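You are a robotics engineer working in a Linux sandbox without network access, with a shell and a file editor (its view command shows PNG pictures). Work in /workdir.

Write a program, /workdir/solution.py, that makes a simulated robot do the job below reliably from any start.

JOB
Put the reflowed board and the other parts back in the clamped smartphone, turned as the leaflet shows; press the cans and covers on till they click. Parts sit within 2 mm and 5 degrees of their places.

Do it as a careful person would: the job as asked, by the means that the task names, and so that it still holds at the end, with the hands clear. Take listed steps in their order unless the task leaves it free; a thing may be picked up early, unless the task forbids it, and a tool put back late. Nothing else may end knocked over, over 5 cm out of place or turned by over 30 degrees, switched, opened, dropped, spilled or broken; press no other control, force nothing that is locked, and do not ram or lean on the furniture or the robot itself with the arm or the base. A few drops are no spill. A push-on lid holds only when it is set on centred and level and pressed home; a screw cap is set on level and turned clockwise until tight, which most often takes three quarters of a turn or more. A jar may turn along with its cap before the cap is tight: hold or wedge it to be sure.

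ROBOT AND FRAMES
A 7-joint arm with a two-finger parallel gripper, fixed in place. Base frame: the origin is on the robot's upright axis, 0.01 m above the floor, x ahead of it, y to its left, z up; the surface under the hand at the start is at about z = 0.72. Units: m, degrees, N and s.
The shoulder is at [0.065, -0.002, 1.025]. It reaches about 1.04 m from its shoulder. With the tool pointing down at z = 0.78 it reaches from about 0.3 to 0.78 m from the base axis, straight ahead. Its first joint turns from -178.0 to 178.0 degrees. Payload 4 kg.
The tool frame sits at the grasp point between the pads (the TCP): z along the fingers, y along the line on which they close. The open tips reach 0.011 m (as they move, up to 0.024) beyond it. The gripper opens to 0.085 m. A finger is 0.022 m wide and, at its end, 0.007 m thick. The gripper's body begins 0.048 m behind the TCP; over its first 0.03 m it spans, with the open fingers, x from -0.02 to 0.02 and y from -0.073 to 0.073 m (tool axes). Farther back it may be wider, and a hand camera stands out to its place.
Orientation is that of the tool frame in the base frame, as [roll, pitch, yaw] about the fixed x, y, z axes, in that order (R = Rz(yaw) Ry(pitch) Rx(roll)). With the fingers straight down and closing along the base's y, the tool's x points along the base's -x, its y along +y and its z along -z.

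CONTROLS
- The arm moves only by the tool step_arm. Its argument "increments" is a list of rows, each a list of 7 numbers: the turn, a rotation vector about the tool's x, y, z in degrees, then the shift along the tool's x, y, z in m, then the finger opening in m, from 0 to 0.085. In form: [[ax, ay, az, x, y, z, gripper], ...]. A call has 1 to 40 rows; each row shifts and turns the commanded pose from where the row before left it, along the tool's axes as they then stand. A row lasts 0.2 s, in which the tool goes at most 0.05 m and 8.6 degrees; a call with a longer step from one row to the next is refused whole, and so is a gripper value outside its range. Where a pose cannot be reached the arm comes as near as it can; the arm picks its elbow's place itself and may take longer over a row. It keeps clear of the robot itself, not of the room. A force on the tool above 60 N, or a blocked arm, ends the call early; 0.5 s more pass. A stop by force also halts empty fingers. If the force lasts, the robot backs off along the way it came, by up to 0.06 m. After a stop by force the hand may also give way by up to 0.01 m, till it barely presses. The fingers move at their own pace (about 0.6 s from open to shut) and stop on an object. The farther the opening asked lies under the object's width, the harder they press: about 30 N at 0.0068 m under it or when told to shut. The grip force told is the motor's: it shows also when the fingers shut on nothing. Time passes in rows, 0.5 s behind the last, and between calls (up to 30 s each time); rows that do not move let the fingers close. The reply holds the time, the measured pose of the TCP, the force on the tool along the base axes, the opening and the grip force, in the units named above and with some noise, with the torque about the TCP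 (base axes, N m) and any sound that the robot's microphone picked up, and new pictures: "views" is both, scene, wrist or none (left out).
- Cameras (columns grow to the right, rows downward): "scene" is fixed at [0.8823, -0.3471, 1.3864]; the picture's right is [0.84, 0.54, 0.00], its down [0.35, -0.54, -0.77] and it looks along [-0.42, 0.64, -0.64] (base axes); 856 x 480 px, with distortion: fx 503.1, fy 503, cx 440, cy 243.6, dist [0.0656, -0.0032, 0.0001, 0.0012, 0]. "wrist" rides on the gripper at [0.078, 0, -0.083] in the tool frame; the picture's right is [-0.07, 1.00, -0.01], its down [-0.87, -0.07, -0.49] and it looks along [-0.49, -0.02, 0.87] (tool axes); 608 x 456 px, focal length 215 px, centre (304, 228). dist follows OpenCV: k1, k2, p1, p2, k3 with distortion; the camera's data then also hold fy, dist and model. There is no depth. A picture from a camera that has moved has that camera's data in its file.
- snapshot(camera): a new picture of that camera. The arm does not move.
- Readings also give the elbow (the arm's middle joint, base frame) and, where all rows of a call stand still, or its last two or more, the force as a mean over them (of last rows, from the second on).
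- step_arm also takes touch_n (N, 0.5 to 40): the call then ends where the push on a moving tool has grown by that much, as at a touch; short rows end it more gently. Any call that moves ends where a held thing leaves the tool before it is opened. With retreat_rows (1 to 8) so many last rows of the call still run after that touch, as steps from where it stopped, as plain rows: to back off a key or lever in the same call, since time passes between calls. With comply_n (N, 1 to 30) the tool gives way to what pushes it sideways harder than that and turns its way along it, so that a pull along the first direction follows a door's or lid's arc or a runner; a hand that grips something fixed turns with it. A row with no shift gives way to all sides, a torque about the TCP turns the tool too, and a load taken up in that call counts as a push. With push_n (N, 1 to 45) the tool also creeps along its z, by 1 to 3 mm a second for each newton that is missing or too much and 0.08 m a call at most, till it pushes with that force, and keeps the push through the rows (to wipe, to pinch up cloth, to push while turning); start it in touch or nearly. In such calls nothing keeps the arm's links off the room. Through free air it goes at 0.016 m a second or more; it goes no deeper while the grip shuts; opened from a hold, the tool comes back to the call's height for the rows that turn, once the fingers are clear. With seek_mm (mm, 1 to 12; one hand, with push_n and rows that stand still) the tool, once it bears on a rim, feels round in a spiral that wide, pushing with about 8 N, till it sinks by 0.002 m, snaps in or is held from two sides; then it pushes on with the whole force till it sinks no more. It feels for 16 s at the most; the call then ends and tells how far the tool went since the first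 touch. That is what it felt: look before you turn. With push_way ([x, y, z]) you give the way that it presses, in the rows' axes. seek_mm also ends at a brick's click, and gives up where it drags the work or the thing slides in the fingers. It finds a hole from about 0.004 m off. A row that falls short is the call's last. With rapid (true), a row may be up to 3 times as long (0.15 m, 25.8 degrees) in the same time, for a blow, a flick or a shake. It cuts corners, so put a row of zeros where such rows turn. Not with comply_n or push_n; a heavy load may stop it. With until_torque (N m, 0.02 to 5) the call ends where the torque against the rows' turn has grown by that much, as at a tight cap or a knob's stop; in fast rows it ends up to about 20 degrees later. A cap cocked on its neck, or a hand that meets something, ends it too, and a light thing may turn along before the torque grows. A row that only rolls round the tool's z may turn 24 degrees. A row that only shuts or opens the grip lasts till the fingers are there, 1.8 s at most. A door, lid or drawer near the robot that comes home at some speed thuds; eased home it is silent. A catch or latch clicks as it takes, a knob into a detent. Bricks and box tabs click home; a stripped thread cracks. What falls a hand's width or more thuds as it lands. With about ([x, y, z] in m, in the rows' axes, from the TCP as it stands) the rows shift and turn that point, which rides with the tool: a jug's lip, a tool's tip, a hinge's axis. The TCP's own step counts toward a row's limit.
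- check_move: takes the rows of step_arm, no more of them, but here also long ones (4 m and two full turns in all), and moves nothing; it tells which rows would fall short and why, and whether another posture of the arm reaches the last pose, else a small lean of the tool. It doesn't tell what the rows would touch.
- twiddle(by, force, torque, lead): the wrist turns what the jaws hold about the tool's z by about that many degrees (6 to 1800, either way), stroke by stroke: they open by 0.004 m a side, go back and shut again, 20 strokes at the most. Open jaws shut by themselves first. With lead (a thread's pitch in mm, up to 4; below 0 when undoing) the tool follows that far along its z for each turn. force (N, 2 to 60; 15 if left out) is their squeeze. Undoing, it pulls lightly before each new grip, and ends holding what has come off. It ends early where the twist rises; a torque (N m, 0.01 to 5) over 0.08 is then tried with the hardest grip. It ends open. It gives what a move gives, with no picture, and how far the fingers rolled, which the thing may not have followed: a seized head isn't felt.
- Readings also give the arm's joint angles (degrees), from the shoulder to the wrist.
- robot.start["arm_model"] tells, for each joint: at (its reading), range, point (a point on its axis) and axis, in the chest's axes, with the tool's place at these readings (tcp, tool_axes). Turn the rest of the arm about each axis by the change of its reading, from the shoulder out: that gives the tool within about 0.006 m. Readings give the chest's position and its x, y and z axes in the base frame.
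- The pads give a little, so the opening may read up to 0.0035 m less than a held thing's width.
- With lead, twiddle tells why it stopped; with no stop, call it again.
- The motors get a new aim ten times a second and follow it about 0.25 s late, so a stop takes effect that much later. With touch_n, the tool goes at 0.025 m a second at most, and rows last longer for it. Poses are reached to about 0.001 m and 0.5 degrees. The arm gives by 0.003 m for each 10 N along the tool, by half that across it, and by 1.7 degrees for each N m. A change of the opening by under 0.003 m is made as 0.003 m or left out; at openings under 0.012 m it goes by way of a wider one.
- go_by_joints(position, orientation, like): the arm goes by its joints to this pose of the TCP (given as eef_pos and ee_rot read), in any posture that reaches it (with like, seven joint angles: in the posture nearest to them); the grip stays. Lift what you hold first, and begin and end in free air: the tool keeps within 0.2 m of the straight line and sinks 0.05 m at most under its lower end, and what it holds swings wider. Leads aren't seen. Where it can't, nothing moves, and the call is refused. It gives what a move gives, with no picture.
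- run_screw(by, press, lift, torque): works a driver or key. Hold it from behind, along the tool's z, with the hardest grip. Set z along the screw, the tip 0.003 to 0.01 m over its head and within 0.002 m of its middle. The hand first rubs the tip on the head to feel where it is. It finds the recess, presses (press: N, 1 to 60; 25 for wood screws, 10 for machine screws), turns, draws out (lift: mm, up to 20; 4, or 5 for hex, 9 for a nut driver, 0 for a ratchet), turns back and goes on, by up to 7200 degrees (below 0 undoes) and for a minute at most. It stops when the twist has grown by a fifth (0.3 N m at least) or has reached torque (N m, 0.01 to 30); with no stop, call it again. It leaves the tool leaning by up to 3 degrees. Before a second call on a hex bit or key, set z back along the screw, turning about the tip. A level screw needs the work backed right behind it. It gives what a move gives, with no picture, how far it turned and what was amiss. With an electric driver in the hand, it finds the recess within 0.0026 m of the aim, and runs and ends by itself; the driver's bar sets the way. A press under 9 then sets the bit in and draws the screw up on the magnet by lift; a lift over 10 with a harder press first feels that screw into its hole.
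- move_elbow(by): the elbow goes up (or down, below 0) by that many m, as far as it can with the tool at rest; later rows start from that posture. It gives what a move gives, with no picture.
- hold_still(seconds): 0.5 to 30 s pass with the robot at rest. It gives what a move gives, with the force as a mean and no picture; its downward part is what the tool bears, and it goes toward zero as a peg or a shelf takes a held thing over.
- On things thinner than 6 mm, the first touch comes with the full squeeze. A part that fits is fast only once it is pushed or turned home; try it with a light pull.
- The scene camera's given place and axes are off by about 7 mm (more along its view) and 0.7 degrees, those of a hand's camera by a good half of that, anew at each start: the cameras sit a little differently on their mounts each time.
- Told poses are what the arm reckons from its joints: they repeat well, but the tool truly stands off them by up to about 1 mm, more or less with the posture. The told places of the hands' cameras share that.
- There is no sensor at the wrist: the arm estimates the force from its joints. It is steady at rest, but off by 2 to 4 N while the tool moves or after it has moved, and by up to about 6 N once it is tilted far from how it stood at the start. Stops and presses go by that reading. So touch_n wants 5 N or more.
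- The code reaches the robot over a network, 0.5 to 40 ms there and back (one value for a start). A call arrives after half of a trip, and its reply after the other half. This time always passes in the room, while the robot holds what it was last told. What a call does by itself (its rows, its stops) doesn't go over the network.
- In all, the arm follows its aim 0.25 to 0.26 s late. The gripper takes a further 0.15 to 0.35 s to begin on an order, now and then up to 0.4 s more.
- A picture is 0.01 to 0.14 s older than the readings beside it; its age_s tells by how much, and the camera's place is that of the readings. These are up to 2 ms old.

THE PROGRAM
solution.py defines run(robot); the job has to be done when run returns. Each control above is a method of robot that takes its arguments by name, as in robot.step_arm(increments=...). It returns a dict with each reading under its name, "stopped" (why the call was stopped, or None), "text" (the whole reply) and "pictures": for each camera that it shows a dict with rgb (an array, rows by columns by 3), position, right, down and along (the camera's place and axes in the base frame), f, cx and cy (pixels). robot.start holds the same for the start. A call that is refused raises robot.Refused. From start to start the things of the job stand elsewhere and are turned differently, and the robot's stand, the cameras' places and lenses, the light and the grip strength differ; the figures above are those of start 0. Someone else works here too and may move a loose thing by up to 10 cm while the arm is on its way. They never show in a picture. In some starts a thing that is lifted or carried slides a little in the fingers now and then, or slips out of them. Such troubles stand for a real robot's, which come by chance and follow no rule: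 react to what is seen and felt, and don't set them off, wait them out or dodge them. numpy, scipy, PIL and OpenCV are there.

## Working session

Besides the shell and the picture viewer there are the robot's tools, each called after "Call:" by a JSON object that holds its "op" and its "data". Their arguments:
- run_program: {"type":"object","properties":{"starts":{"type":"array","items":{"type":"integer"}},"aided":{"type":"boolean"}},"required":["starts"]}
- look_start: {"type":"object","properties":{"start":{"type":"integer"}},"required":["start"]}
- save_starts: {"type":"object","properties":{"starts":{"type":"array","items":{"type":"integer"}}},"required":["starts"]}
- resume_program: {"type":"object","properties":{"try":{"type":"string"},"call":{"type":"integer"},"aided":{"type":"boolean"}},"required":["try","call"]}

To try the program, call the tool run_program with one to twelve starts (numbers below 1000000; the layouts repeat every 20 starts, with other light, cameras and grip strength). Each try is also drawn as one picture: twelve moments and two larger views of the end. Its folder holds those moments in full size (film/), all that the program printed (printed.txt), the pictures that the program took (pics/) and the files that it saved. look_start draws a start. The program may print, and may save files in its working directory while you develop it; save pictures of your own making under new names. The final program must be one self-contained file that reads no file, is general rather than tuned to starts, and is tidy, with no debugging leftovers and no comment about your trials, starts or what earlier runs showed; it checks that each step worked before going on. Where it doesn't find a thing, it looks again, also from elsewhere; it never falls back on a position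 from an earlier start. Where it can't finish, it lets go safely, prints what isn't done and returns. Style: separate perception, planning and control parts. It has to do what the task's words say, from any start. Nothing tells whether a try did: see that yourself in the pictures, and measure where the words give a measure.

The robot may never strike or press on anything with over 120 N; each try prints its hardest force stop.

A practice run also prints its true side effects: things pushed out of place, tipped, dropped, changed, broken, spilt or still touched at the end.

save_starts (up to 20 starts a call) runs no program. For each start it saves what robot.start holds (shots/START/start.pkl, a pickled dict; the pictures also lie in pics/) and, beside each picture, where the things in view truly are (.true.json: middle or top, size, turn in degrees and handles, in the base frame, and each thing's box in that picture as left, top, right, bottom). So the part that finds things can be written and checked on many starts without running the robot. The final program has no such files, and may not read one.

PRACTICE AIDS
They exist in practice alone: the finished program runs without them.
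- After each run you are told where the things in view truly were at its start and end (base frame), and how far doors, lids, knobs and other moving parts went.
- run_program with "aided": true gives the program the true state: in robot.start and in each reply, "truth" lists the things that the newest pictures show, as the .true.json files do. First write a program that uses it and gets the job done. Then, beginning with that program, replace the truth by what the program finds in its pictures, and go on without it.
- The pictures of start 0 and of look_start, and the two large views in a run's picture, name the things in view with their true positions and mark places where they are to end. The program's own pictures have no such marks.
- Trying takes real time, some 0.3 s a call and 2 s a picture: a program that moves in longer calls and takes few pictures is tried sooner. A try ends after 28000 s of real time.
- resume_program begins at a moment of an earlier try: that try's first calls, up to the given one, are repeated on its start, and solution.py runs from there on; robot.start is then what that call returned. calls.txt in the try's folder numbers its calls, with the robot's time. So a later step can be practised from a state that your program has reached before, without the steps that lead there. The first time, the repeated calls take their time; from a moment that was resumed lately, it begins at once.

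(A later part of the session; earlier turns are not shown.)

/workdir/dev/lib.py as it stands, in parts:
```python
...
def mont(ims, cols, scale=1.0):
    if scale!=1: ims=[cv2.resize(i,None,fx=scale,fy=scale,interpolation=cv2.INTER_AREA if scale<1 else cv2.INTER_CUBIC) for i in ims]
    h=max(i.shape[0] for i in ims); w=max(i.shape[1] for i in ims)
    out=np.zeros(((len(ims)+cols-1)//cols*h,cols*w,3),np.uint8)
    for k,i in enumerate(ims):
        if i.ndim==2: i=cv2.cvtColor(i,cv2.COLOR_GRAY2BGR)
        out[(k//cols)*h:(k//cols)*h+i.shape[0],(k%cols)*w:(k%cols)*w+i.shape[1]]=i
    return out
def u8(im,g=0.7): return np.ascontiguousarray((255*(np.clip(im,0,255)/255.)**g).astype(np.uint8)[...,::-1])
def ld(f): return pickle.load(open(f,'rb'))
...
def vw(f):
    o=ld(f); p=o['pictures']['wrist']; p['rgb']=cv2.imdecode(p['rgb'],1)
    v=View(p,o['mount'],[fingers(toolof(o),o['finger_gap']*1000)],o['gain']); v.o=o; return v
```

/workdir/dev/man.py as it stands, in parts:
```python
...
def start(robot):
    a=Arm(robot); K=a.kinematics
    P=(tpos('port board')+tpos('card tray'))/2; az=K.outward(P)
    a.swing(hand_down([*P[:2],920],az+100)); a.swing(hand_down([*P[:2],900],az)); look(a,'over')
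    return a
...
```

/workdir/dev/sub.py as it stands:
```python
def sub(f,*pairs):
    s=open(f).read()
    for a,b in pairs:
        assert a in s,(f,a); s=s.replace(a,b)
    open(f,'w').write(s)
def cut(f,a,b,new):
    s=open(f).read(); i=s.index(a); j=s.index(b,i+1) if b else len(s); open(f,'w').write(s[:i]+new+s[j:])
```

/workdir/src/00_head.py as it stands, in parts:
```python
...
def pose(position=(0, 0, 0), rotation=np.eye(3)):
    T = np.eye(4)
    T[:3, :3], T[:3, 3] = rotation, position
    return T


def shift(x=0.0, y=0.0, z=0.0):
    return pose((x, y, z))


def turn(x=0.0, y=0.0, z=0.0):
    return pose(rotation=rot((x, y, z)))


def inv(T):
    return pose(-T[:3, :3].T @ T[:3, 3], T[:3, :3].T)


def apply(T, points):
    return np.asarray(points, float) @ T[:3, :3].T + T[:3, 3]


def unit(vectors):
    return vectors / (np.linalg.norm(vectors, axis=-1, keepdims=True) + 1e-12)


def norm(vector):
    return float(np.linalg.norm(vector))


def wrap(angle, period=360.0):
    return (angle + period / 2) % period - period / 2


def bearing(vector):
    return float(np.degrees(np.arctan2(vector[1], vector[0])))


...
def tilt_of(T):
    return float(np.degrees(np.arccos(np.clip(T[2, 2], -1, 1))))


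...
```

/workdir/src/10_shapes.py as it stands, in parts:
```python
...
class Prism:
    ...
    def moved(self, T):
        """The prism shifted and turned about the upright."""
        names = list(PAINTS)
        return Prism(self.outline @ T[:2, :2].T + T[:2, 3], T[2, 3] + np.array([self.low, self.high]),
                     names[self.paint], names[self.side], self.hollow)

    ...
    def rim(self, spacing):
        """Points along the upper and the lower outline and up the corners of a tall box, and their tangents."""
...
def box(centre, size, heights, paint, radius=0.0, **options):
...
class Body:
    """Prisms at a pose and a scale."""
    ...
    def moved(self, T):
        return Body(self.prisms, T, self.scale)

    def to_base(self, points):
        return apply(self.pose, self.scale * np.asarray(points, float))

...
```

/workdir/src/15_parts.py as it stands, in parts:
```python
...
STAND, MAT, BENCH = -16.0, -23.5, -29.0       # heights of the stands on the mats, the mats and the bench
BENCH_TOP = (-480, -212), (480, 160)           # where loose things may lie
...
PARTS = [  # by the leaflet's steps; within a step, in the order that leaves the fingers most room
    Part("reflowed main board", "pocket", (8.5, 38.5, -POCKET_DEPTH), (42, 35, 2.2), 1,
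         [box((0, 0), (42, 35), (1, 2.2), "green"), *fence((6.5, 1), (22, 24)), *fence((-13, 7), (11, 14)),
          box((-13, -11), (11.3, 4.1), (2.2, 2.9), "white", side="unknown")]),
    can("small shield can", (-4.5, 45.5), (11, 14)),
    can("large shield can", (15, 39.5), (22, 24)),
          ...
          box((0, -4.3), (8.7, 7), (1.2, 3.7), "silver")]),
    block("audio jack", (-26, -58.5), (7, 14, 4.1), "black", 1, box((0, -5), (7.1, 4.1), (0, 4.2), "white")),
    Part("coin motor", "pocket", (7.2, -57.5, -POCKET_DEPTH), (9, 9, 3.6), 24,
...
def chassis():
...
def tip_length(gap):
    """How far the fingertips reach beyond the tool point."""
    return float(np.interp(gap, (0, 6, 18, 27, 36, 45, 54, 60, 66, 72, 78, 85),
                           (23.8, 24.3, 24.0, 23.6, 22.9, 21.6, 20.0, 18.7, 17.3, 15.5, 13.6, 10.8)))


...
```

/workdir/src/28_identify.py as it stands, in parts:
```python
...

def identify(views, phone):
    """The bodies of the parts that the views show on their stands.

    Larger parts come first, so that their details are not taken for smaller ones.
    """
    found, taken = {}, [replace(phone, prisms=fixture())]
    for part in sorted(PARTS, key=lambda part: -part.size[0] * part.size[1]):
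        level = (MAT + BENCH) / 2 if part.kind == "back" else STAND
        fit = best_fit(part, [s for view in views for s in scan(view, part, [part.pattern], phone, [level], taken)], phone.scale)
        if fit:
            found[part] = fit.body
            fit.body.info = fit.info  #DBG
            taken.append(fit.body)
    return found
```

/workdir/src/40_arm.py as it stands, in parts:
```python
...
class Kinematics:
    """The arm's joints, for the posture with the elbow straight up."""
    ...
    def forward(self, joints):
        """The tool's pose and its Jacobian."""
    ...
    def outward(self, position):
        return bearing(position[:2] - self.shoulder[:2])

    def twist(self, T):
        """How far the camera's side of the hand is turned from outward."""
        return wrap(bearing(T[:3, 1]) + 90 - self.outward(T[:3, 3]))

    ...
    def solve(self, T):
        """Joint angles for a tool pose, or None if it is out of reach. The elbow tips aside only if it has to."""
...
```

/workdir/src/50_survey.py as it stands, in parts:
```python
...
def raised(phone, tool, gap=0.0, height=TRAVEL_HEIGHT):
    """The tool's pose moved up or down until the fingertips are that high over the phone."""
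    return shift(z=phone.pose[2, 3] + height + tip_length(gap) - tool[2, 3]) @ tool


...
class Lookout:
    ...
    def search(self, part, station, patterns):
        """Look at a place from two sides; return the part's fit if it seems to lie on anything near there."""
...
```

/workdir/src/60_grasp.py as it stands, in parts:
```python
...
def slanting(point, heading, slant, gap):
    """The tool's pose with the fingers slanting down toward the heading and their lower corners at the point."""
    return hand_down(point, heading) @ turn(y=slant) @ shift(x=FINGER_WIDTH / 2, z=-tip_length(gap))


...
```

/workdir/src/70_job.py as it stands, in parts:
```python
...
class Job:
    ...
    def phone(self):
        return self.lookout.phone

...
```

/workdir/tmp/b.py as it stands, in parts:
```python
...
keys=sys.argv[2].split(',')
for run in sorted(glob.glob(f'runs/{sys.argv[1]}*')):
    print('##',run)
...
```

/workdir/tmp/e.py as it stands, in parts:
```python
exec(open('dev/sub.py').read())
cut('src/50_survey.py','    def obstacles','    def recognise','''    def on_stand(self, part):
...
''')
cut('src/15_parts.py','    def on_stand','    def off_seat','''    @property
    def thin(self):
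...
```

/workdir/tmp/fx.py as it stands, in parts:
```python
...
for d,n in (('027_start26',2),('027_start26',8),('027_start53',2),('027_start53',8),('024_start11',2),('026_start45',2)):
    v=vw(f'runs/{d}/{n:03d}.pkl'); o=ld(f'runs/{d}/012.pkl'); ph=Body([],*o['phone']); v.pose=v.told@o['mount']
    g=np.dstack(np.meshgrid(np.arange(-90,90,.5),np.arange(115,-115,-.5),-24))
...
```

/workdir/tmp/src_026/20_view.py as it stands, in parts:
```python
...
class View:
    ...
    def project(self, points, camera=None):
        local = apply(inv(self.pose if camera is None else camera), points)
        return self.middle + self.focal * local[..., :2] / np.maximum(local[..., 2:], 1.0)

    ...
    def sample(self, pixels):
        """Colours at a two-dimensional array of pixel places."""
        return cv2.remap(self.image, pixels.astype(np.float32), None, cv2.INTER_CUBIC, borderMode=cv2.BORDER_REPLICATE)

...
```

```bash
cd /workdir && export OMP_NUM_THREADS=1
grep -h "refused" runs/029_start64/log.txt | head -2 | cut -c1-400; grep -B6 -m1 "refused" runs/029_start64/log.txt | cut -c1-200; cat tmp/c.py tmp/w.py; for d in runs/0{15,16,18,19,2[0-8]}*; do [ -f $d/calls_log.txt ] && grep -H "left the tool" $d/calls_log.txt | cut -c1-90; done | head -20
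```

```text
142/27 TROUBLE the robot refused a move (it found no way there; nothing moved)
178/29 TROUBLE the robot refused a move (it found no way there; nothing moved)
118/25 opened 2.8 0.2 [-1.8 -0.8 -0.3]
120/25 ===== small shield can 26.492
124/27 search [0.84 1 184 0.97 0.95 1.07] [0.5 0.2 0.8 -0.2 1 0]
124/27 pinch 55. -55.519 to 55. -22.95 tilt 1.011 1.011 depth 1.827
136/27 touched -0.825 [-0.9 -0.2 1.2]
140/27 gripped [-0.7 -0.14 -0.08 0.08 0 0.02] -0.236 20.2
142/27 TROUBLE the robot refused a move (it found no way there; nothing moved)
"""c.py OUT half RUN:n:part ... crops round the true place of a part (or x,y,z)"""
exec(open('/workdir/dev/lib.py').read())
ims=[]; h=float(sys.argv[2])
for a in sys.argv[3:]:
    run,ns,name=a.split(':'); run=glob.glob(f'runs/{run}*')[0]
    for n in map(int,ns.split(',')):
        v=vw(f'{run}/{n:03d}.pkl'); t=None; k=n
        if name=='tip': P=apply(toolof(v.o),(0,0,22))
        elif name[0]=='@': P=[p for p in PARTS if name[1:] in p.name][0].seat_in(Body([],*v.o['phone']))[:3,3]
        else:
            while not t: t=[t for t in ld(f'{run}/{k:03d}.pkl').get('truth',[]) if name in t['name']]; k-=1
            P=1000*np.array(t[0]['centre'])
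        c=v.project(P); s=250; k=s/(2*h*215/norm(P-v.eye))
        im=cv2.warpAffine(u8(v.image,.8),np.array([[k,0,s/2-k*c[0]],[0,k,s/2-k*c[1]]]),(s,s),flags=cv2.INTER_CUBIC); cv2.putText(im,str(n),(2,12),0,.4,(0,255,255)); ims.append(im)
cv2.imwrite(f'tmp/{sys.argv[1]}.png',mont(ims,min(5,len(ims))))
exec(open('/workdir/dev/lib.py').read())
ims=[u8(vw(glob.glob(f'runs/{sys.argv[2]}/{int(n):03d}.pkl')[0]).image,.9)[:340] for n in sys.argv[3:]]
cv2.imwrite(f'tmp/{sys.argv[1]}.png',mont(ims,min(2,len(ims))))
runs/015_start11/calls_log.txt:49 63.0 [518.6 272.  787.5] err [-0.13 -0.28 -4.6 ] [-180.0
runs/015_start11/calls_log.txt:132 152.1 [515.6 287.1 789.8] err [-0.2  -0.43 -3.14] [180.
runs/015_start11/calls_log.txt:149 172.9 [435.5 407.9 807.7] err [ 43.11 -43.69   1.11] [1
runs/015_start11/calls_log.txt:215 243.8 [522.8 268.3 786.2] err [-1.14  0.92 -6.76] [179.
runs/015_start11/calls_log.txt:231 266.5 [406.6 375.9 810.2] err [139.75 -77.19  -0.87] [-
runs/015_start11/calls_log.txt:380 419.2 [503.6 300.3 779. ] err [ 0.5  -1.05  1.57] [179.
runs/015_start11/calls_log.txt:437 476.1 [515.1 312.  791.3] err [ 0.28  0.28 -3.7 ] [179.
runs/015_start11/calls_log.txt:501 543.9 [448.6 196.8 789.2] err [-0.52 -0.05 -3.98] [-179
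runs/016_start11/calls_log.txt:301 335.6 [223.4 333.8 757.6] err [-0.18  0.86  1.73] [-179
runs/016_start11/calls_log.txt:302 336.6 [223.8 333.9 753.8] err [ 0.21  0.88 -2.1 ] [-180
runs/023_start20/calls_log.txt:142 221.9 [488.7 478.7 792.7] err [105.7 -76.18 -0.56] [179
runs/025_start45/calls_log.txt:63 135.0 [545 503.7 774.6] err [0.21 0.06 2.58] [179.9, 0.2
runs/025_start45/calls_log.txt:958 1343.8 [767.3 62.6 802.1] err [-6.64 52.63 0.07] [-178.
runs/027_start53/calls_log.txt:66 135.6 [711.2 -34.6 803.2] err [-0.62 -0.18 0.07] [-179.9
runs/028_start26/calls_log.txt:614 753.6 [616.1 305.6 798.5] err [-52.2 29.36 -1.02] [-180
runs/028_start55/calls_log.txt:66 126.3 [619.1 322.4 793.4] err [0.09 -0.14 0.23] [-180.0,
```

```bash
cd /workdir && export OMP_NUM_THREADS=1 && python tmp/c.py r1a 22 029_start67:279,280:audio 029_start64:210,211:audio 029_start56:53:macro 029_start56:52:macro 029_start56:96,97:port 029_start64:56:wide 029_start56:116:audio && python tmp/w.py r1b 029_start56 52 97; sed -n '139,146p' runs/029_start64/calls_log.txt | cut -c1-200; sed -n '140,146p' runs/029_start64/calls.txt | cut -c1-400
```

```text
138 226.8 [361.2 436.3 765] err [-0.18 -0.06 -0.02] [-179.9, -55.0, -0.2] F [-1.0, -0.3, 1.2] gap 18.1 0.5 
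139 228.0 [361.1 436.4 765.1] err [-0.28 0.04 0.08] [-179.9, -55.0, -0.2] F [-0.9, -0.2, 0.9] gap 14.8 0.1 
140 228.9 [361.1 436.4 765.1] err [-0.28 0.04 0.08] [-179.9, -55.0, -0.2] F [-0.7, -0.1, 0.8] gap 14.4 20.2 
141 229.8 [361 436.3 770.9] err [-0.41 -0.06 -0.08] [-179.9, -55.0, -0.3] F [-1.2, -0.1, 0.5] gap 14.4 18.9 
142 232.0 [361 435.9 848.9] err [-0.43 -0.46 0.3] [-179.9, -55.0, -0.2] F [-0.7, -0.6, 0.9] gap 14.4 19.3 
143 232.7 [360.9 436.1 848.9] err [-0.1 0.2 0] [-179.9, -55.0, -0.2] F [-0.6, -0.6, 1.0] gap 14.4 18.9 
144 234.9 [361.4 437 775] err [-0.01 0.64 -0.02] [180.0, -55.1, -0.2] F [0.3, 0.0, 0.1] gap 14.4 18.6 
145 235.6 [361.3 436.5 772.7] err [-0.05 0.14 0.2] [-179.9, -55.0, -0.2] F [0.1, -0.2, 0.5] gap 14.4 18.7 
140 228.9 s step_arm
141 229.8 s step_arm
142 232.0 s step_arm
143 232.7 s go_by_joints
144 234.9 s step_arm
145 235.6 s step_arm
146 236.3 s step_arm
```

View /workdir/tmp/r1a.png

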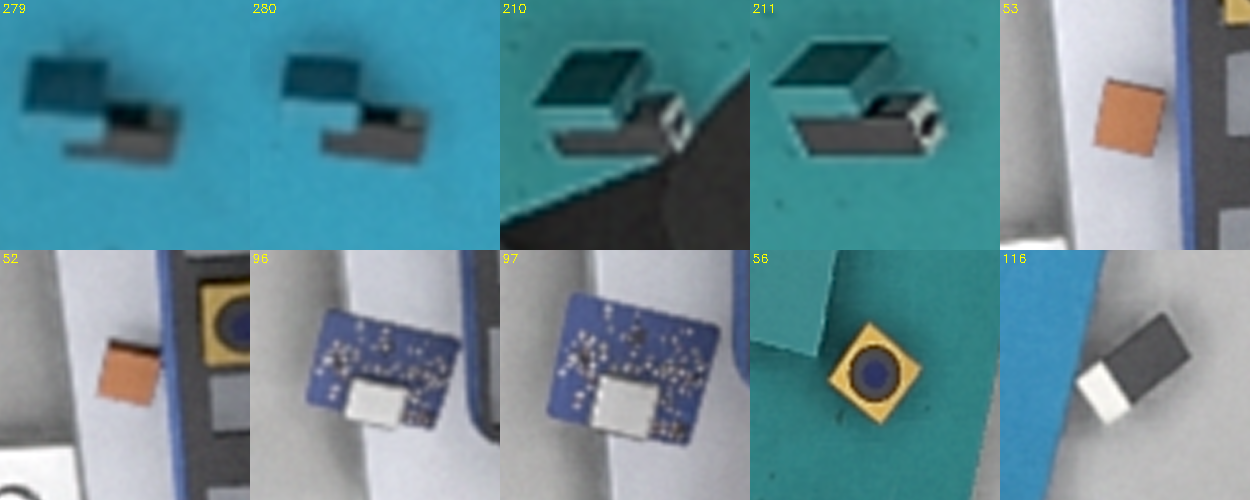

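View /workdir/tmp/r1b.png

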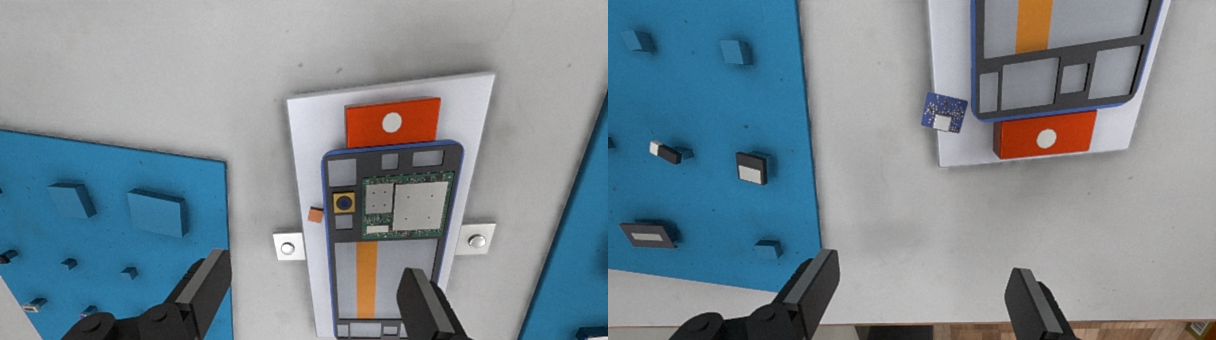

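```bash
cd /workdir && export OMP_NUM_THREADS=1 && for r in 64 67; do grep -A14 -m1 "===== audio" runs/029_start$r/log.txt | grep -E "FAULT|search|=====" | cut -c1-130; done; cat tmp/mk.py | head -20; grep -A8 "51 ===== macro" runs/029_start56/log.txt | cut -c1-160 | head; grep "drag" runs/029_start56/log.txt | head -3
```

```text
909/150 ===== audio jack 83.775
915/153 search [0.21 0.58 191 0.45 0.52 0.27] [-9.5 29.2 2.4 -92.5 96.6 180]
919/155 search [0.28 0.62 130 0.53 0.57 0.32] [-7.9 32.6 1.3 -87.6 88.2 180]
923/157 search [0.19 0.61 164 0.5 0.6 0.29] [0.5 0.3 5.4 -125 174.1 180]
927/159 search [0.18 0.65 164 0.43 0.6 0.28] [-0.2 0.3 4.9 -148.8 178.1 180]
931/161 search None None
935/163 search None None
939/165 search None None
943/167 search [0.15 0.54 190 0.69 0.7 0.26] [199.4 7.2 -1.1 -104.7 90.7 180]
947/169 search [0.27 0.59 157 0.65 0.65 0.33] [212.8 -8.9 0.6 -32.6 89.6 180]
951/171 search None None
955/173 search None None
959/175 search None None
963/177 search None None
999/261 ===== audio jack 193.431
1020/264 FAULT 0.0231 [-175.34 -86.18 39.49]
1024/264 ===== audio jack 193.777
1028/266 search None None
1032/268 search None None
1036/270 search None None
1040/272 search None None
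1044/274 search None None
1048/276 search None None
exec(open('/workdir/dev/lib.py').read().replace("exec(compile(open(_f).read(),","exec(compile(open(_f).read().replace(' > 0.42 * expected','*100/expected'),"))
import re
R=collections.defaultdict(list)
for d in sorted(glob.glob('runs/02[3578]*')+glob.glob('runs/0[3-9]*')):
    for l in open(d+'/log.txt'):
        if '=====' in l: part=[p for p in PARTS if p.name in l][0]
        m=re.match(r'\d+/(\d+) inspect \S+ \S+ \S+ \[(.*?)\]',l)
        if m:
            n=int(m.group(1)); views=[vw(f'{d}/{k:03d}.pkl') for k in (n-1,n)]; ph=Body(chassis(),*views[0].o['phone']); o=np.array(m.group(2).split(),float)
            b=Body(part.prisms,part.seat_in(ph)@pose(o[:3],rot(o[3:])),ph.scale)
            R[part.name].append((round(max(shows_mark(v,b) for v in views)),d[6:8]+'_'+d[-2:],l.split()[-1].strip(']')))
for k,v in R.items(): print(k[:8],len(v),*[f'{a}({b},t{c})' for a,b,c in sorted(v)[:4]])
293/51 ===== macro camera 31.143
297/53 search [0.71 0.99 95 0.92 0.91 0.79] [1.4 0.4 6.4 1 178 180]
301/53 drag 6.821 [-24.7 -4.31 0 0 0 0]
304/53 ===== macro camera 33.727
308/55 search [0.67 1 96 0.94 0.93 0.79] [1.1 0.1 5.7 11.2 174.5 180]
312/55 drag 7.328 [-24.83 -4.33 0 0 0 0]
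315/55 ===== macro camera 36.351
319/57 search [0.64 0.99 96 0.92 0.91 0.77] [1.1 0.2 5.8 -10.3 174.7 180]
323/59 search [0.72 1 96 0.94 0.93 0.81] [1.3 0.3 5.8 35.7 178.1 180]
301/53 drag 6.821 [-24.7 -4.31 0 0 0 0]
312/55 drag 7.328 [-24.83 -4.33 0 0 0 0]
327/59 drag 7.536 [-24.68 -4.34 0 0 0 0]
```

```bash
cd /workdir && export OMP_NUM_THREADS=1 && cat > tmp/cl.py <<'E'
"""cl.py RUN a b: calls a..b as fingertip positions in the phone's frame"""
exec(open('/workdir/dev/lib.py').read())
import re
d=glob.glob(f'runs/{sys.argv[1]}*')[0]; P,S=ld(d+'/012.pkl')['phone']; L=open(d+'/calls_log.txt').read().split('\n'); print('scale',round(S,3))
for r in sys.argv[2:]:
  a,b=map(int,(r.split('-')*2)[:2])
  for l in L[a:b+1]:
    g=[np.array(x.replace(',',' ').split(),float) for x in re.findall(r'\[(.*?)\]',l)[:4]]; gap,sq=map(float,re.search(r'gap (\S+) (\S+)',l).groups())
    T=inv(P)@pose(g[0],Rotation.from_euler('xyz',g[2],degrees=True).as_matrix())
    print(l.split()[0],apply(T,Z*tip_length(gap)).round(1),'head',round(wrap(bearing(T[:3,1])+90)),'slant',round(180-tilt_of(T)),'err',g[1].round(1),'F',g[3],gap,sq,l.split(str(sq),1)[-1][-60:] if '|' in l or 'heard' in l else '')
E
python tmp/cl.py 029_start56 300-303 311-313 326-328; python tmp/c.py r2a 25 029_start64:152,153,156,157:audio 029_start67:265,266:audio
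```

```text
scale 1.001
300 [-42.7  29.4  -7.4] head 90 slant 0 err [0.1 0.4 2.3] F [0.2 0.7 4.9] 0.0 30.6 
301 [-42.7  29.4  -7.4] head 90 slant 0 err [0.1 0.4 3.8] F [-0.8 -0.1  7.9] 0.0 30.2 
302 [-46.8   4.3  -9. ] head 90 slant 0 err [-0.1 -0.4 -0.1] F [-0.7  0.4  2.7] 0.0 29.9 
303 [-47.3   4.8  15. ] head 90 slant 0 err [-0.1  0.3 -0.1] F [0.4 2.1 1.7] 0.0 30.3 
311 [-42.7  29.4  -7.4] head 90 slant 0 err [0.3 0.6 2.8] F [-0.6  1.2  6.6] 0.0 27.6 
312 [-42.6  29.4  -7.4] head 90 slant 0 err [0.3 0.6 4.3] F [-1.4  0.2  9.3] 0.0 28.5 
313 [-46.7   4.3  -9.1] head 90 slant 0 err [-0.  -0.4 -0.2] F [0.5 1.2 1.9] 0.0 27.7 
326 [-42.6  29.2  -7.3] head 90 slant 0 err [0.1 0.3 3. ] F [-2.9 -0.8  7.2] 0.0 30.8 
327 [-42.6  29.2  -7.3] head 90 slant 0 err [0.1 0.3 4.5] F [-3.6 -1.2  8.7] 0.0 30.8 
328 [-46.5   4.6  -8.4] head 90 slant 0 err [ 0.4 -0.1  0.4] F [0.7 0.5 0.4] 0.0 30.5 
```

View /workdir/tmp/r2a.png

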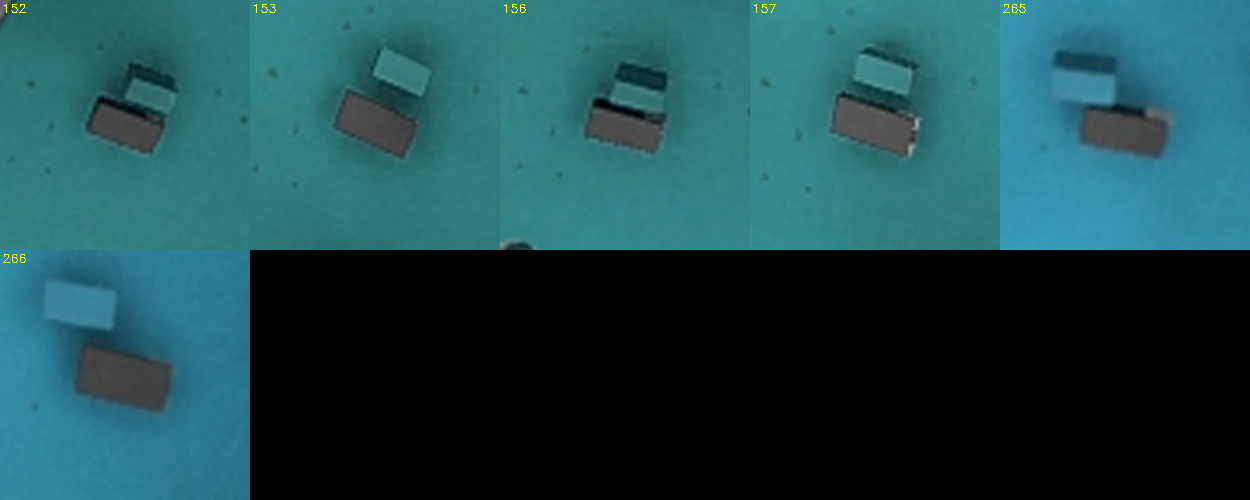

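```bash
cd /workdir && export OMP_NUM_THREADS=1 && cat > tmp/rf.py <<'E'
exec(open('/workdir/dev/lib.py').read())
d='runs/029_start64'; views=[vw(f) for f in sorted(glob.glob(d+'/[0-9]*.pkl'))[8:16]]; PT,S=views[0].o['phone']
K=Kinematics(ld('shots/4/start.pkl')); ph=Body(chassis(),PT,S); pl=identify(views,ph); p=PARTS[1]; print(pl[p].foot,K.shoulder)
T=pose((361,435.9,848.9),Rotation.from_euler('xyz',(-179.9,-55,-.2),degrees=True).as_matrix()); J0=K.solve(T); print(J0,K.twist(T))
G=raised(ph,slanting(pl[p].foot,K.outward(pl[p].foot)-23,55,14),height=60); J1=K.solve(G); print(J1,K.twist(G))
for u in np.linspace(0,1,5): print(K.forward(J0+u*(J1-J0))[0][:3,3])
print(K.low,K.high,K.upper_arm,K.forearm,K.hand)
E
python tmp/rf.py; cat src/10_shapes.py | sed -n '1,124p'
```

```text
[267.65 507.6  748.37] [  60.    -0.1 1024.6]
[  83.65   46.92    0.    108.27   78.93   56.07 -149.9 ] -55.49816738504509
[104.91  43.93  25.   131.57 145.82  38.75 167.72] -23.56083967512464
[361.  435.9 848.9]
[359.41 471.88 867.57]
[336.23 499.34 873.89]
[299.54 509.77 866.5 ]
[258.11 498.14 848.27]
[-175. -126. -175.    2. -175. -117. -175.] [175. 126. 175. 145. 175. 117. 175.] 420.79384501202003 314.4245060423885 309.50003231017604
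# =============================================================================================
# Shapes: solids made of upright prisms
# =============================================================================================

PAINTS = {
    "unknown": (0, 0, 0), "hidden": (0, 0, 0), "black": (50, 50, 52), "silver": (170, 170, 170),
    "white": (185, 185, 185), "lens": (45, 45, 85), "blue": (60, 82, 128), "green": (58, 86, 72),
    "yellow": (170, 138, 70), "copper": (135, 88, 62), "orange": (165, 100, 40), "red": (165, 45, 25),
    "navy": (42, 66, 120), "teal": (25, 95, 100),
}
PAINT = {name: index for index, name in enumerate(PAINTS)}
UNKNOWN, HIDDEN, BLACK = PAINT["unknown"], PAINT["hidden"], PAINT["black"]
COLOURS = np.array(list(PAINTS.values()), float)
METALS = ("silver", "yellow", "copper")


class Prism:
    """A convex outline between two heights. A hollow prism is cut out of those before it."""

    def __init__(self, outline, heights, paint, side=None, hollow=False):
        self.outline, (self.low, self.high), self.hollow = np.array(outline, float), heights, hollow
        self.paint = PAINT[paint]
        self.side = PAINT[side or ("unknown" if paint in METALS else paint)]  # metal sides mirror the room
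        along = unit(np.roll(self.outline, -1, 0) - self.outline)
        walls = np.column_stack([along[:, 1], -along[:, 0], np.zeros(len(along))])
        self.normals = np.vstack([Z, -Z, walls])
        self.offsets = np.r_[self.high, -self.low, (walls[:, :2] * self.outline).sum(1)]

    def moved(self, T):
        """The prism shifted and turned about the upright."""
        names = list(PAINTS)
        return Prism(self.outline @ T[:2, :2].T + T[:2, 3], T[2, 3] + np.array([self.low, self.high]),
                     names[self.paint], names[self.side], self.hollow)

    def cut(self, origin, rays, up):
        """Where rays enter and leave, and whether that is by a face that looks up and by one that looks down."""
        slope, facing = self.normals @ rays.T + 1e-12, self.normals @ up
        reach = (self.offsets - self.normals @ origin)[:, None] / slope
        enter, leave = np.where(slope < 0, reach, -1e9).max(0), np.where(slope > 0, reach, 1e9).min(0)
        return enter, leave, (enter == reach[facing > 0.7]).any(0), (leave == reach[facing < -0.7]).any(0)

    def rim(self, spacing):
        """Points along the upper and the lower outline and up the corners of a tall box, and their tangents."""
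        sides = np.roll(self.outline, -1, 0) - self.outline
        ends = np.cumsum(np.linalg.norm(sides, axis=1))
        count = max(8, int(ends[-1] / spacing))
        way = (np.arange(count) + 0.5) * ends[-1] / count
        which = np.searchsorted(ends, way)
        along = unit(sides)[which]
        flat = self.outline[which] + sides[which] - (ends[which] - way)[:, None] * along
        lines = [(np.insert(flat, 2, height, 1), np.insert(along, 2, 0, 1))
                 for height in (self.high, self.low)[:1 + (self.high - self.low >= 0.25)]]
        if len(self.outline) == 4 and self.high - self.low > 3:
            lines += [(np.insert(self.outline, 2, height, 1), np.tile(Z, (4, 1)))
                      for height in np.linspace(self.low + 0.8, self.high - 0.8, 4)]
        return tuple(map(np.vstack, zip(*lines)))


def box(centre, size, heights, paint, radius=0.0, **options):
    outline = []
    for quarter, sign in enumerate([(1, 1), (-1, 1), (-1, -1), (1, -1)]):
        pivot = np.add(centre, np.multiply(sign, np.divide(size, 2) - radius))
        angles = np.radians(90 * quarter + np.linspace(0, 90, 5 if radius else 1))
        outline.extend(pivot + radius * np.column_stack([np.cos(angles), np.sin(angles)]))
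    return Prism(outline, heights, paint, **options)


def disc(centre, diameter, heights, paint, **options):
    angles = np.radians(np.arange(0, 360, 18))
    return Prism(centre + diameter / 2 * np.column_stack([np.cos(angles), np.sin(angles)]), heights, paint, **options)


@dataclass
class Body:
    """Prisms at a pose and a scale."""
    prisms: list
    pose: np.ndarray
    scale: float = 1.0

    def moved(self, T):
        return Body(self.prisms, T, self.scale)

    def to_base(self, points):
        return apply(self.pose, self.scale * np.asarray(points, float))

    @property
    def points(self):
        """The corners of all its prisms."""
        return self.to_base(np.vstack([np.insert(prism.outline, 2, height, 1)
                                       for prism in self.prisms for height in (prism.low, prism.high)]))

    @property
    def foot(self):
        """The place under its middle on which it rests."""
        low, high = self.points.min(0), self.points.max(0)
        return self.pose[:3, 3] if self.upright else np.append((low + high)[:2] / 2, low[2])

    @property
    def upright(self):
        return tilt_of(self.pose) < 45

    def cast(self, origin, rays):
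        """Distance to the body and its paint along unit rays."""
        origin, rays = apply(inv(self.pose), origin) / self.scale, rays @ self.pose[:3, :3]
        depth, paint = np.full(len(rays), np.inf), np.full(len(rays), UNKNOWN)
        side = paint.copy()
        for prism in self.prisms:
            enter, leave, by_top, by_floor = prism.cut(origin, rays, self.pose[2, :3])
            if prism.hollow:
                hit = (enter < depth + 1e-3) & (depth < leave)
                depth[hit], paint[hit] = leave[hit], np.where(by_floor, prism.paint, side)[hit]
            else:
                hit = (enter > 0) & (enter < leave) & (enter < depth + 1e-3)
                depth[hit], paint[hit], side[hit] = enter[hit], np.where(by_top, prism.paint, prism.side)[hit], prism.side
        return depth * self.scale, paint


def cast(bodies, origin, rays):
    """Distance, paint and number of the first body that each ray meets."""
    depth, paint = map(np.array, zip(*[body.cast(origin, rays) for body in bodies]))
    first, each = depth.argmin(0), np.arange(len(rays))
    return depth[first, each], paint[first, each], np.where(np.isfinite(depth.min(0)), first, -1)
```

```bash
cd /workdir && export OMP_NUM_THREADS=1 && cp -r src tmp/src_029 && grep -n "\.pose = \|\.scale = \|\.prisms = \|\.prisms +=" src/*.py | cut -c1-150; sed -n '1,94p' src/00_head.py | grep -v '^$'; cat src/20_view.py | grep -v '^$'
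```

```text
src/20_view.py:32:        self.pose = self.told @ mount
"""Reassemble the clamped smartphone.
Lengths are millimetres and angles degrees; poses are 4 x 4 matrices in the base frame.
The file has four parts: shapes, perception, control and planning.
"""
import collections
import functools
import itertools
from dataclasses import dataclass, replace
import cv2
import numpy as np
from scipy.optimize import least_squares
from scipy.spatial.transform import Rotation
# =============================================================================================
# Geometry helpers
# =============================================================================================
X, Y, Z = np.eye(3)
def rot(vector):
    return cv2.Rodrigues(np.radians(np.asarray(vector, float)))[0]
def rotvec(matrix):
    return np.degrees(Rotation.from_matrix(matrix[:3, :3]).as_rotvec())
def pose(position=(0, 0, 0), rotation=np.eye(3)):
    T = np.eye(4)
    T[:3, :3], T[:3, 3] = rotation, position
    return T
def shift(x=0.0, y=0.0, z=0.0):
    return pose((x, y, z))
def turn(x=0.0, y=0.0, z=0.0):
    return pose(rotation=rot((x, y, z)))
def inv(T):
    return pose(-T[:3, :3].T @ T[:3, 3], T[:3, :3].T)
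def apply(T, points):
    return np.asarray(points, float) @ T[:3, :3].T + T[:3, 3]
def unit(vectors):
    return vectors / (np.linalg.norm(vectors, axis=-1, keepdims=True) + 1e-12)
def norm(vector):
    return float(np.linalg.norm(vector))
def wrap(angle, period=360.0):
    return (angle + period / 2) % period - period / 2
def bearing(vector):
    return float(np.degrees(np.arctan2(vector[1], vector[0])))
def yaw_of(T):
    return bearing((T[0, 0] + T[1, 1], T[1, 0] - T[0, 1]))
def tilt_of(T):
    return float(np.degrees(np.arccos(np.clip(T[2, 2], -1, 1))))
def levelled(T):
    """The nearest pose that has one of its axes exactly upright."""
    axis = np.argmax(abs(T[2, :3]))
    lean = np.cross(np.sign(T[2, axis]) * T[:3, axis], Z)
    return pose(T[:3, 3], rot(unit(lean) * np.degrees(np.arcsin(norm(lean)))) @ T[:3, :3])
def between(A, B, share):
    """The pose that share of the way from A to B."""
    return pose(A[:3, 3] + share * (B[:3, 3] - A[:3, 3]), A[:3, :3] @ rot(share * rotvec(inv(A) @ B)))
def hand_down(position, heading):
    """Tool pose with the fingers down and its x axis, the camera's side, toward the heading."""
    return pose(position, rot(Z * heading) @ np.diag([1.0, -1.0, -1.0]))
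# =============================================================================================
# Perception: pictures
# =============================================================================================
def white_balance(picture):
    """Gains that bring the palest large surface, the bench, to a standard grey."""
    colours = picture["rgb"][::4, ::4].reshape(-1, 3).astype(np.float32)
    paleness = colours.min(1)
    return 180 / np.maximum(np.median(colours[paleness >= np.percentile(paleness, 75)], axis=0), 10)
def tones(colours):
    """Log brightness, and hue and saturation as one complex number."""
    red, green, blue = np.moveaxis(np.log(np.maximum(colours, 0) + 20), -1, 0)
    return (red + green + blue) / 3, (red - green) / 2 ** 0.5 + 1j * (red + green - 2 * blue) / 6 ** 0.5
def likeness(seen, expected):
    """How well tones suit the expected colours, from 0 to 1."""
    brightness, colour = tones(expected.astype(np.float32))
    miss = (seen[1] - colour) * np.exp(-1j * np.angle(colour))
    return np.exp(-0.5 * (((seen[0] - brightness) / 0.45) ** 2 + (miss.real / (0.15 + 0.3 * abs(colour))) ** 2
                          + (miss.imag / (0.15 + 0.1 * abs(colour))) ** 2))
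class View:
    """A picture with the place of its camera; mount is the camera's true pose in its told one."""
    def __init__(self, picture, mount=np.eye(4), blockers=(), gain=1.0):
        axes = np.array([picture["right"], picture["down"], picture["along"]]).T
        self.told = pose(1000 * np.array(picture["position"]), Rotation.from_matrix(axes).as_matrix())
        self.pose = self.told @ mount
        self.focal = np.array([picture["f"], picture.get("fy", picture["f"])])
        self.middle = np.array([picture["cx"], picture["cy"]]) - 0.5
        self.image = (gain * picture["rgb"]).astype(np.float32)
        if "dist" in picture:
            matrix = np.vstack([np.column_stack([np.diag(self.focal), self.middle]), Z])
            self.image = cv2.undistort(self.image, matrix, np.array(picture["dist"]))
        self.blockers = list(blockers)
    @property
    def eye(self):
        return self.pose[:3, 3]
    def project(self, points, camera=None):
        local = apply(inv(self.pose if camera is None else camera), points)
        return self.middle + self.focal * local[..., :2] / np.maximum(local[..., 2:], 1.0)
    def rays(self, pixels):
        return unit(np.insert((pixels - self.middle) / self.focal, 2, 1.0, -1)) @ self.pose[:3, :3].T
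    def shows(self, pixels, margin=4):
        return np.all((pixels > margin) & (pixels < np.array(self.image.shape[1::-1]) - margin), axis=-1)
    def sample(self, pixels):
        """Colours at a two-dimensional array of pixel places."""
        return cv2.remap(self.image, pixels.astype(np.float32), None, cv2.INTER_CUBIC, borderMode=cv2.BORDER_REPLICATE)
    def clear(self):
        """For every fourth row and column, whether the blockers leave it free."""
        grid = 4.0 * np.dstack(np.meshgrid(*map(range, self.image[::4, ::4].shape[1::-1])))
        depths = [body.cast(self.eye, self.rays(grid.reshape(-1, 2)))[0].reshape(grid.shape[:2]) for body in self.blockers]
        return np.isinf([np.full(grid.shape[:2], np.inf), *depths]).all(0).astype(np.uint8)
```

```bash
cd /workdir && export OMP_NUM_THREADS=1 && cat > tmp/e1.py <<'E'
exec(open('dev/sub.py').read())
sub('src/28_identify.py',('''def identify(views, phone):''','''def find_mats(views, phone, step=2.0):
    """The teal mats, as prisms in the phone's frame."""
    grid = np.dstack(np.meshgrid(*(np.arange(*ends, step) for ends in zip(*BENCH_TOP)), MAT))
    votes = np.zeros(grid.shape[:2])
    for view in views:
        pixels = view.project(phone.to_base(grid)).astype(np.float32)
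        colours, steepness = view.sample(pixels), unit(view.eye - phone.to_base(grid))[..., 2]
        teal = colours[..., 0] + 5 < 0.62 * colours[..., 1:].min(2)
        votes += (teal - 0.6) * cv2.remap(view.clear, pixels / 4, None, cv2.INTER_NEAREST) * steepness ** 4
    patches = cv2.findContours(cv2.medianBlur((votes > 0).astype(np.uint8), 5), cv2.RETR_EXTERNAL, cv2.CHAIN_APPROX_SIMPLE)[0]
    rectangles = [cv2.minAreaRect(patch) for patch in patches if cv2.contourArea(patch) * step ** 2 > 5000]
    return [box((0, 0), step * np.add(size, 0.5), (BENCH, MAT), "unknown").moved(
        shift(*grid[0, 0, :2] + step * np.array(middle)) @ turn(z=angle)) for middle, size, angle in rectangles]


def identify(views, phone):'''))
sub('src/15_parts.py',('(7.1, 4.1), (0, 4.2), "white")','(7.1, 4.1), (0.2, 4.2), "white")'))
E
python tmp/e1.py && cat > tmp/mats.py <<'E'
exec(open('/workdir/dev/lib.py').read())
ims=[]
for d in sorted(glob.glob('runs/02[35789]*')):
    views=[vw(f) for f in sorted(glob.glob(d+'/[0-9]*.pkl'))[8:16]]; ph=Body(chassis(),*views[0].o['phone']); t0=time.time(); M=find_mats(views,ph)
    print(d[6:8],d[-2:],*[f'{m.outline.mean(0).round()} {np.sort(np.linalg.norm(np.diff(m.outline[:3],axis=0),axis=1)).round()} {wrap(bearing(m.outline[1]-m.outline[0]),90):.0f} |' for m in M],round(time.time()-t0,1))
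    if d[5:8]=='029':
      for v in (views[3],views[7]):
        im=u8(v.image,.9)
        for m in M:
            for p in v.project(ph.to_base(m.rim(3)[0][m.rim(3)[0][:,2]>MAT-.1])): cv2.circle(im,tuple(np.clip(p,-99,999).astype(int)),1,(0,0,255),-1)
        ims.append(im[:340])
cv2.imwrite('tmp/r3a.png',mont(ims,4,.55))
E
python tmp/mats.py
```

```text
23 20 [198. -29.] [209. 268.] -5 | [-224.  -44.] [209. 268.] 1 | 0.2
23 22 [228. -17.] [208. 268.] -7 | [-232.  -66.] [208. 268.] 11 | 0.2
25 41 [181.   5.] [212. 269.] 9 | [-248.  -62.] [209. 269.] 0 | 0.2
25 43 [210. -13.] [210. 271.] 10 | [-210.  -26.] [209. 269.] -5 | 0.2
25 45 [-238.  -21.] [209. 269.] 6 | [232. -58.] [210. 269.] -31 | 0.2
25 46 [-248.  -11.] [209. 267.] 19 | [187. -35.] [209. 268.] 2 | 0.2
25 50 [224.   9.] [210. 269.] -4 | [-217.  -15.] [209. 269.] -12 | 0.2
25 55 [216.  15.] [209. 268.] 5 | [-227.  -61.] [208. 269.] -19 | 0.1
27 26 [189. -35.] [211. 269.] 2 | [-249.  -11.] [210. 270.] 19 | 0.2
27 53 [208. -37.] [210. 270.] 17 | [-227.  -41.] [210. 269.] 19 | 0.1
28 20 [198. -30.] [209. 268.] -5 | [-225.  -43.] [209. 268.] 1 | 0.2
28 26 [-249.  -11.] [210. 270.] 19 | [189. -35.] [211. 270.] 2 | 0.2
28 39 [192.  -5.] [209. 268.] -13 | [-211.  -40.] [208. 268.] 4 | 0.2
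28 45 [-238.  -21.] [209. 269.] 5 | [232. -58.] [209. 268.] -30 | 0.2
28 55 [217.  14.] [209. 268.] 5 | [-227.  -60.] [209. 269.] -19 | 0.2
28 56 [214.  17.] [209. 268.] 4 | [-228.  -42.] [209. 268.] -12 | 0.2
29 56 [214.  17.] [209. 268.] 4 | [-227.  -42.] [209. 268.] -12 | 0.2
29 61 [181.   5.] [210. 269.] 9 | [-248.  -61.] [209. 267.] 0 | 0.2
29 64 [-251.  -64.] [210. 269.] -6 | [248. -85.] [210. 269.] -10 | 0.2
29 67 [216.   2.] [210. 268.] -6 | [-198.  -63.] [209. 267.] 0 | 0.2
```

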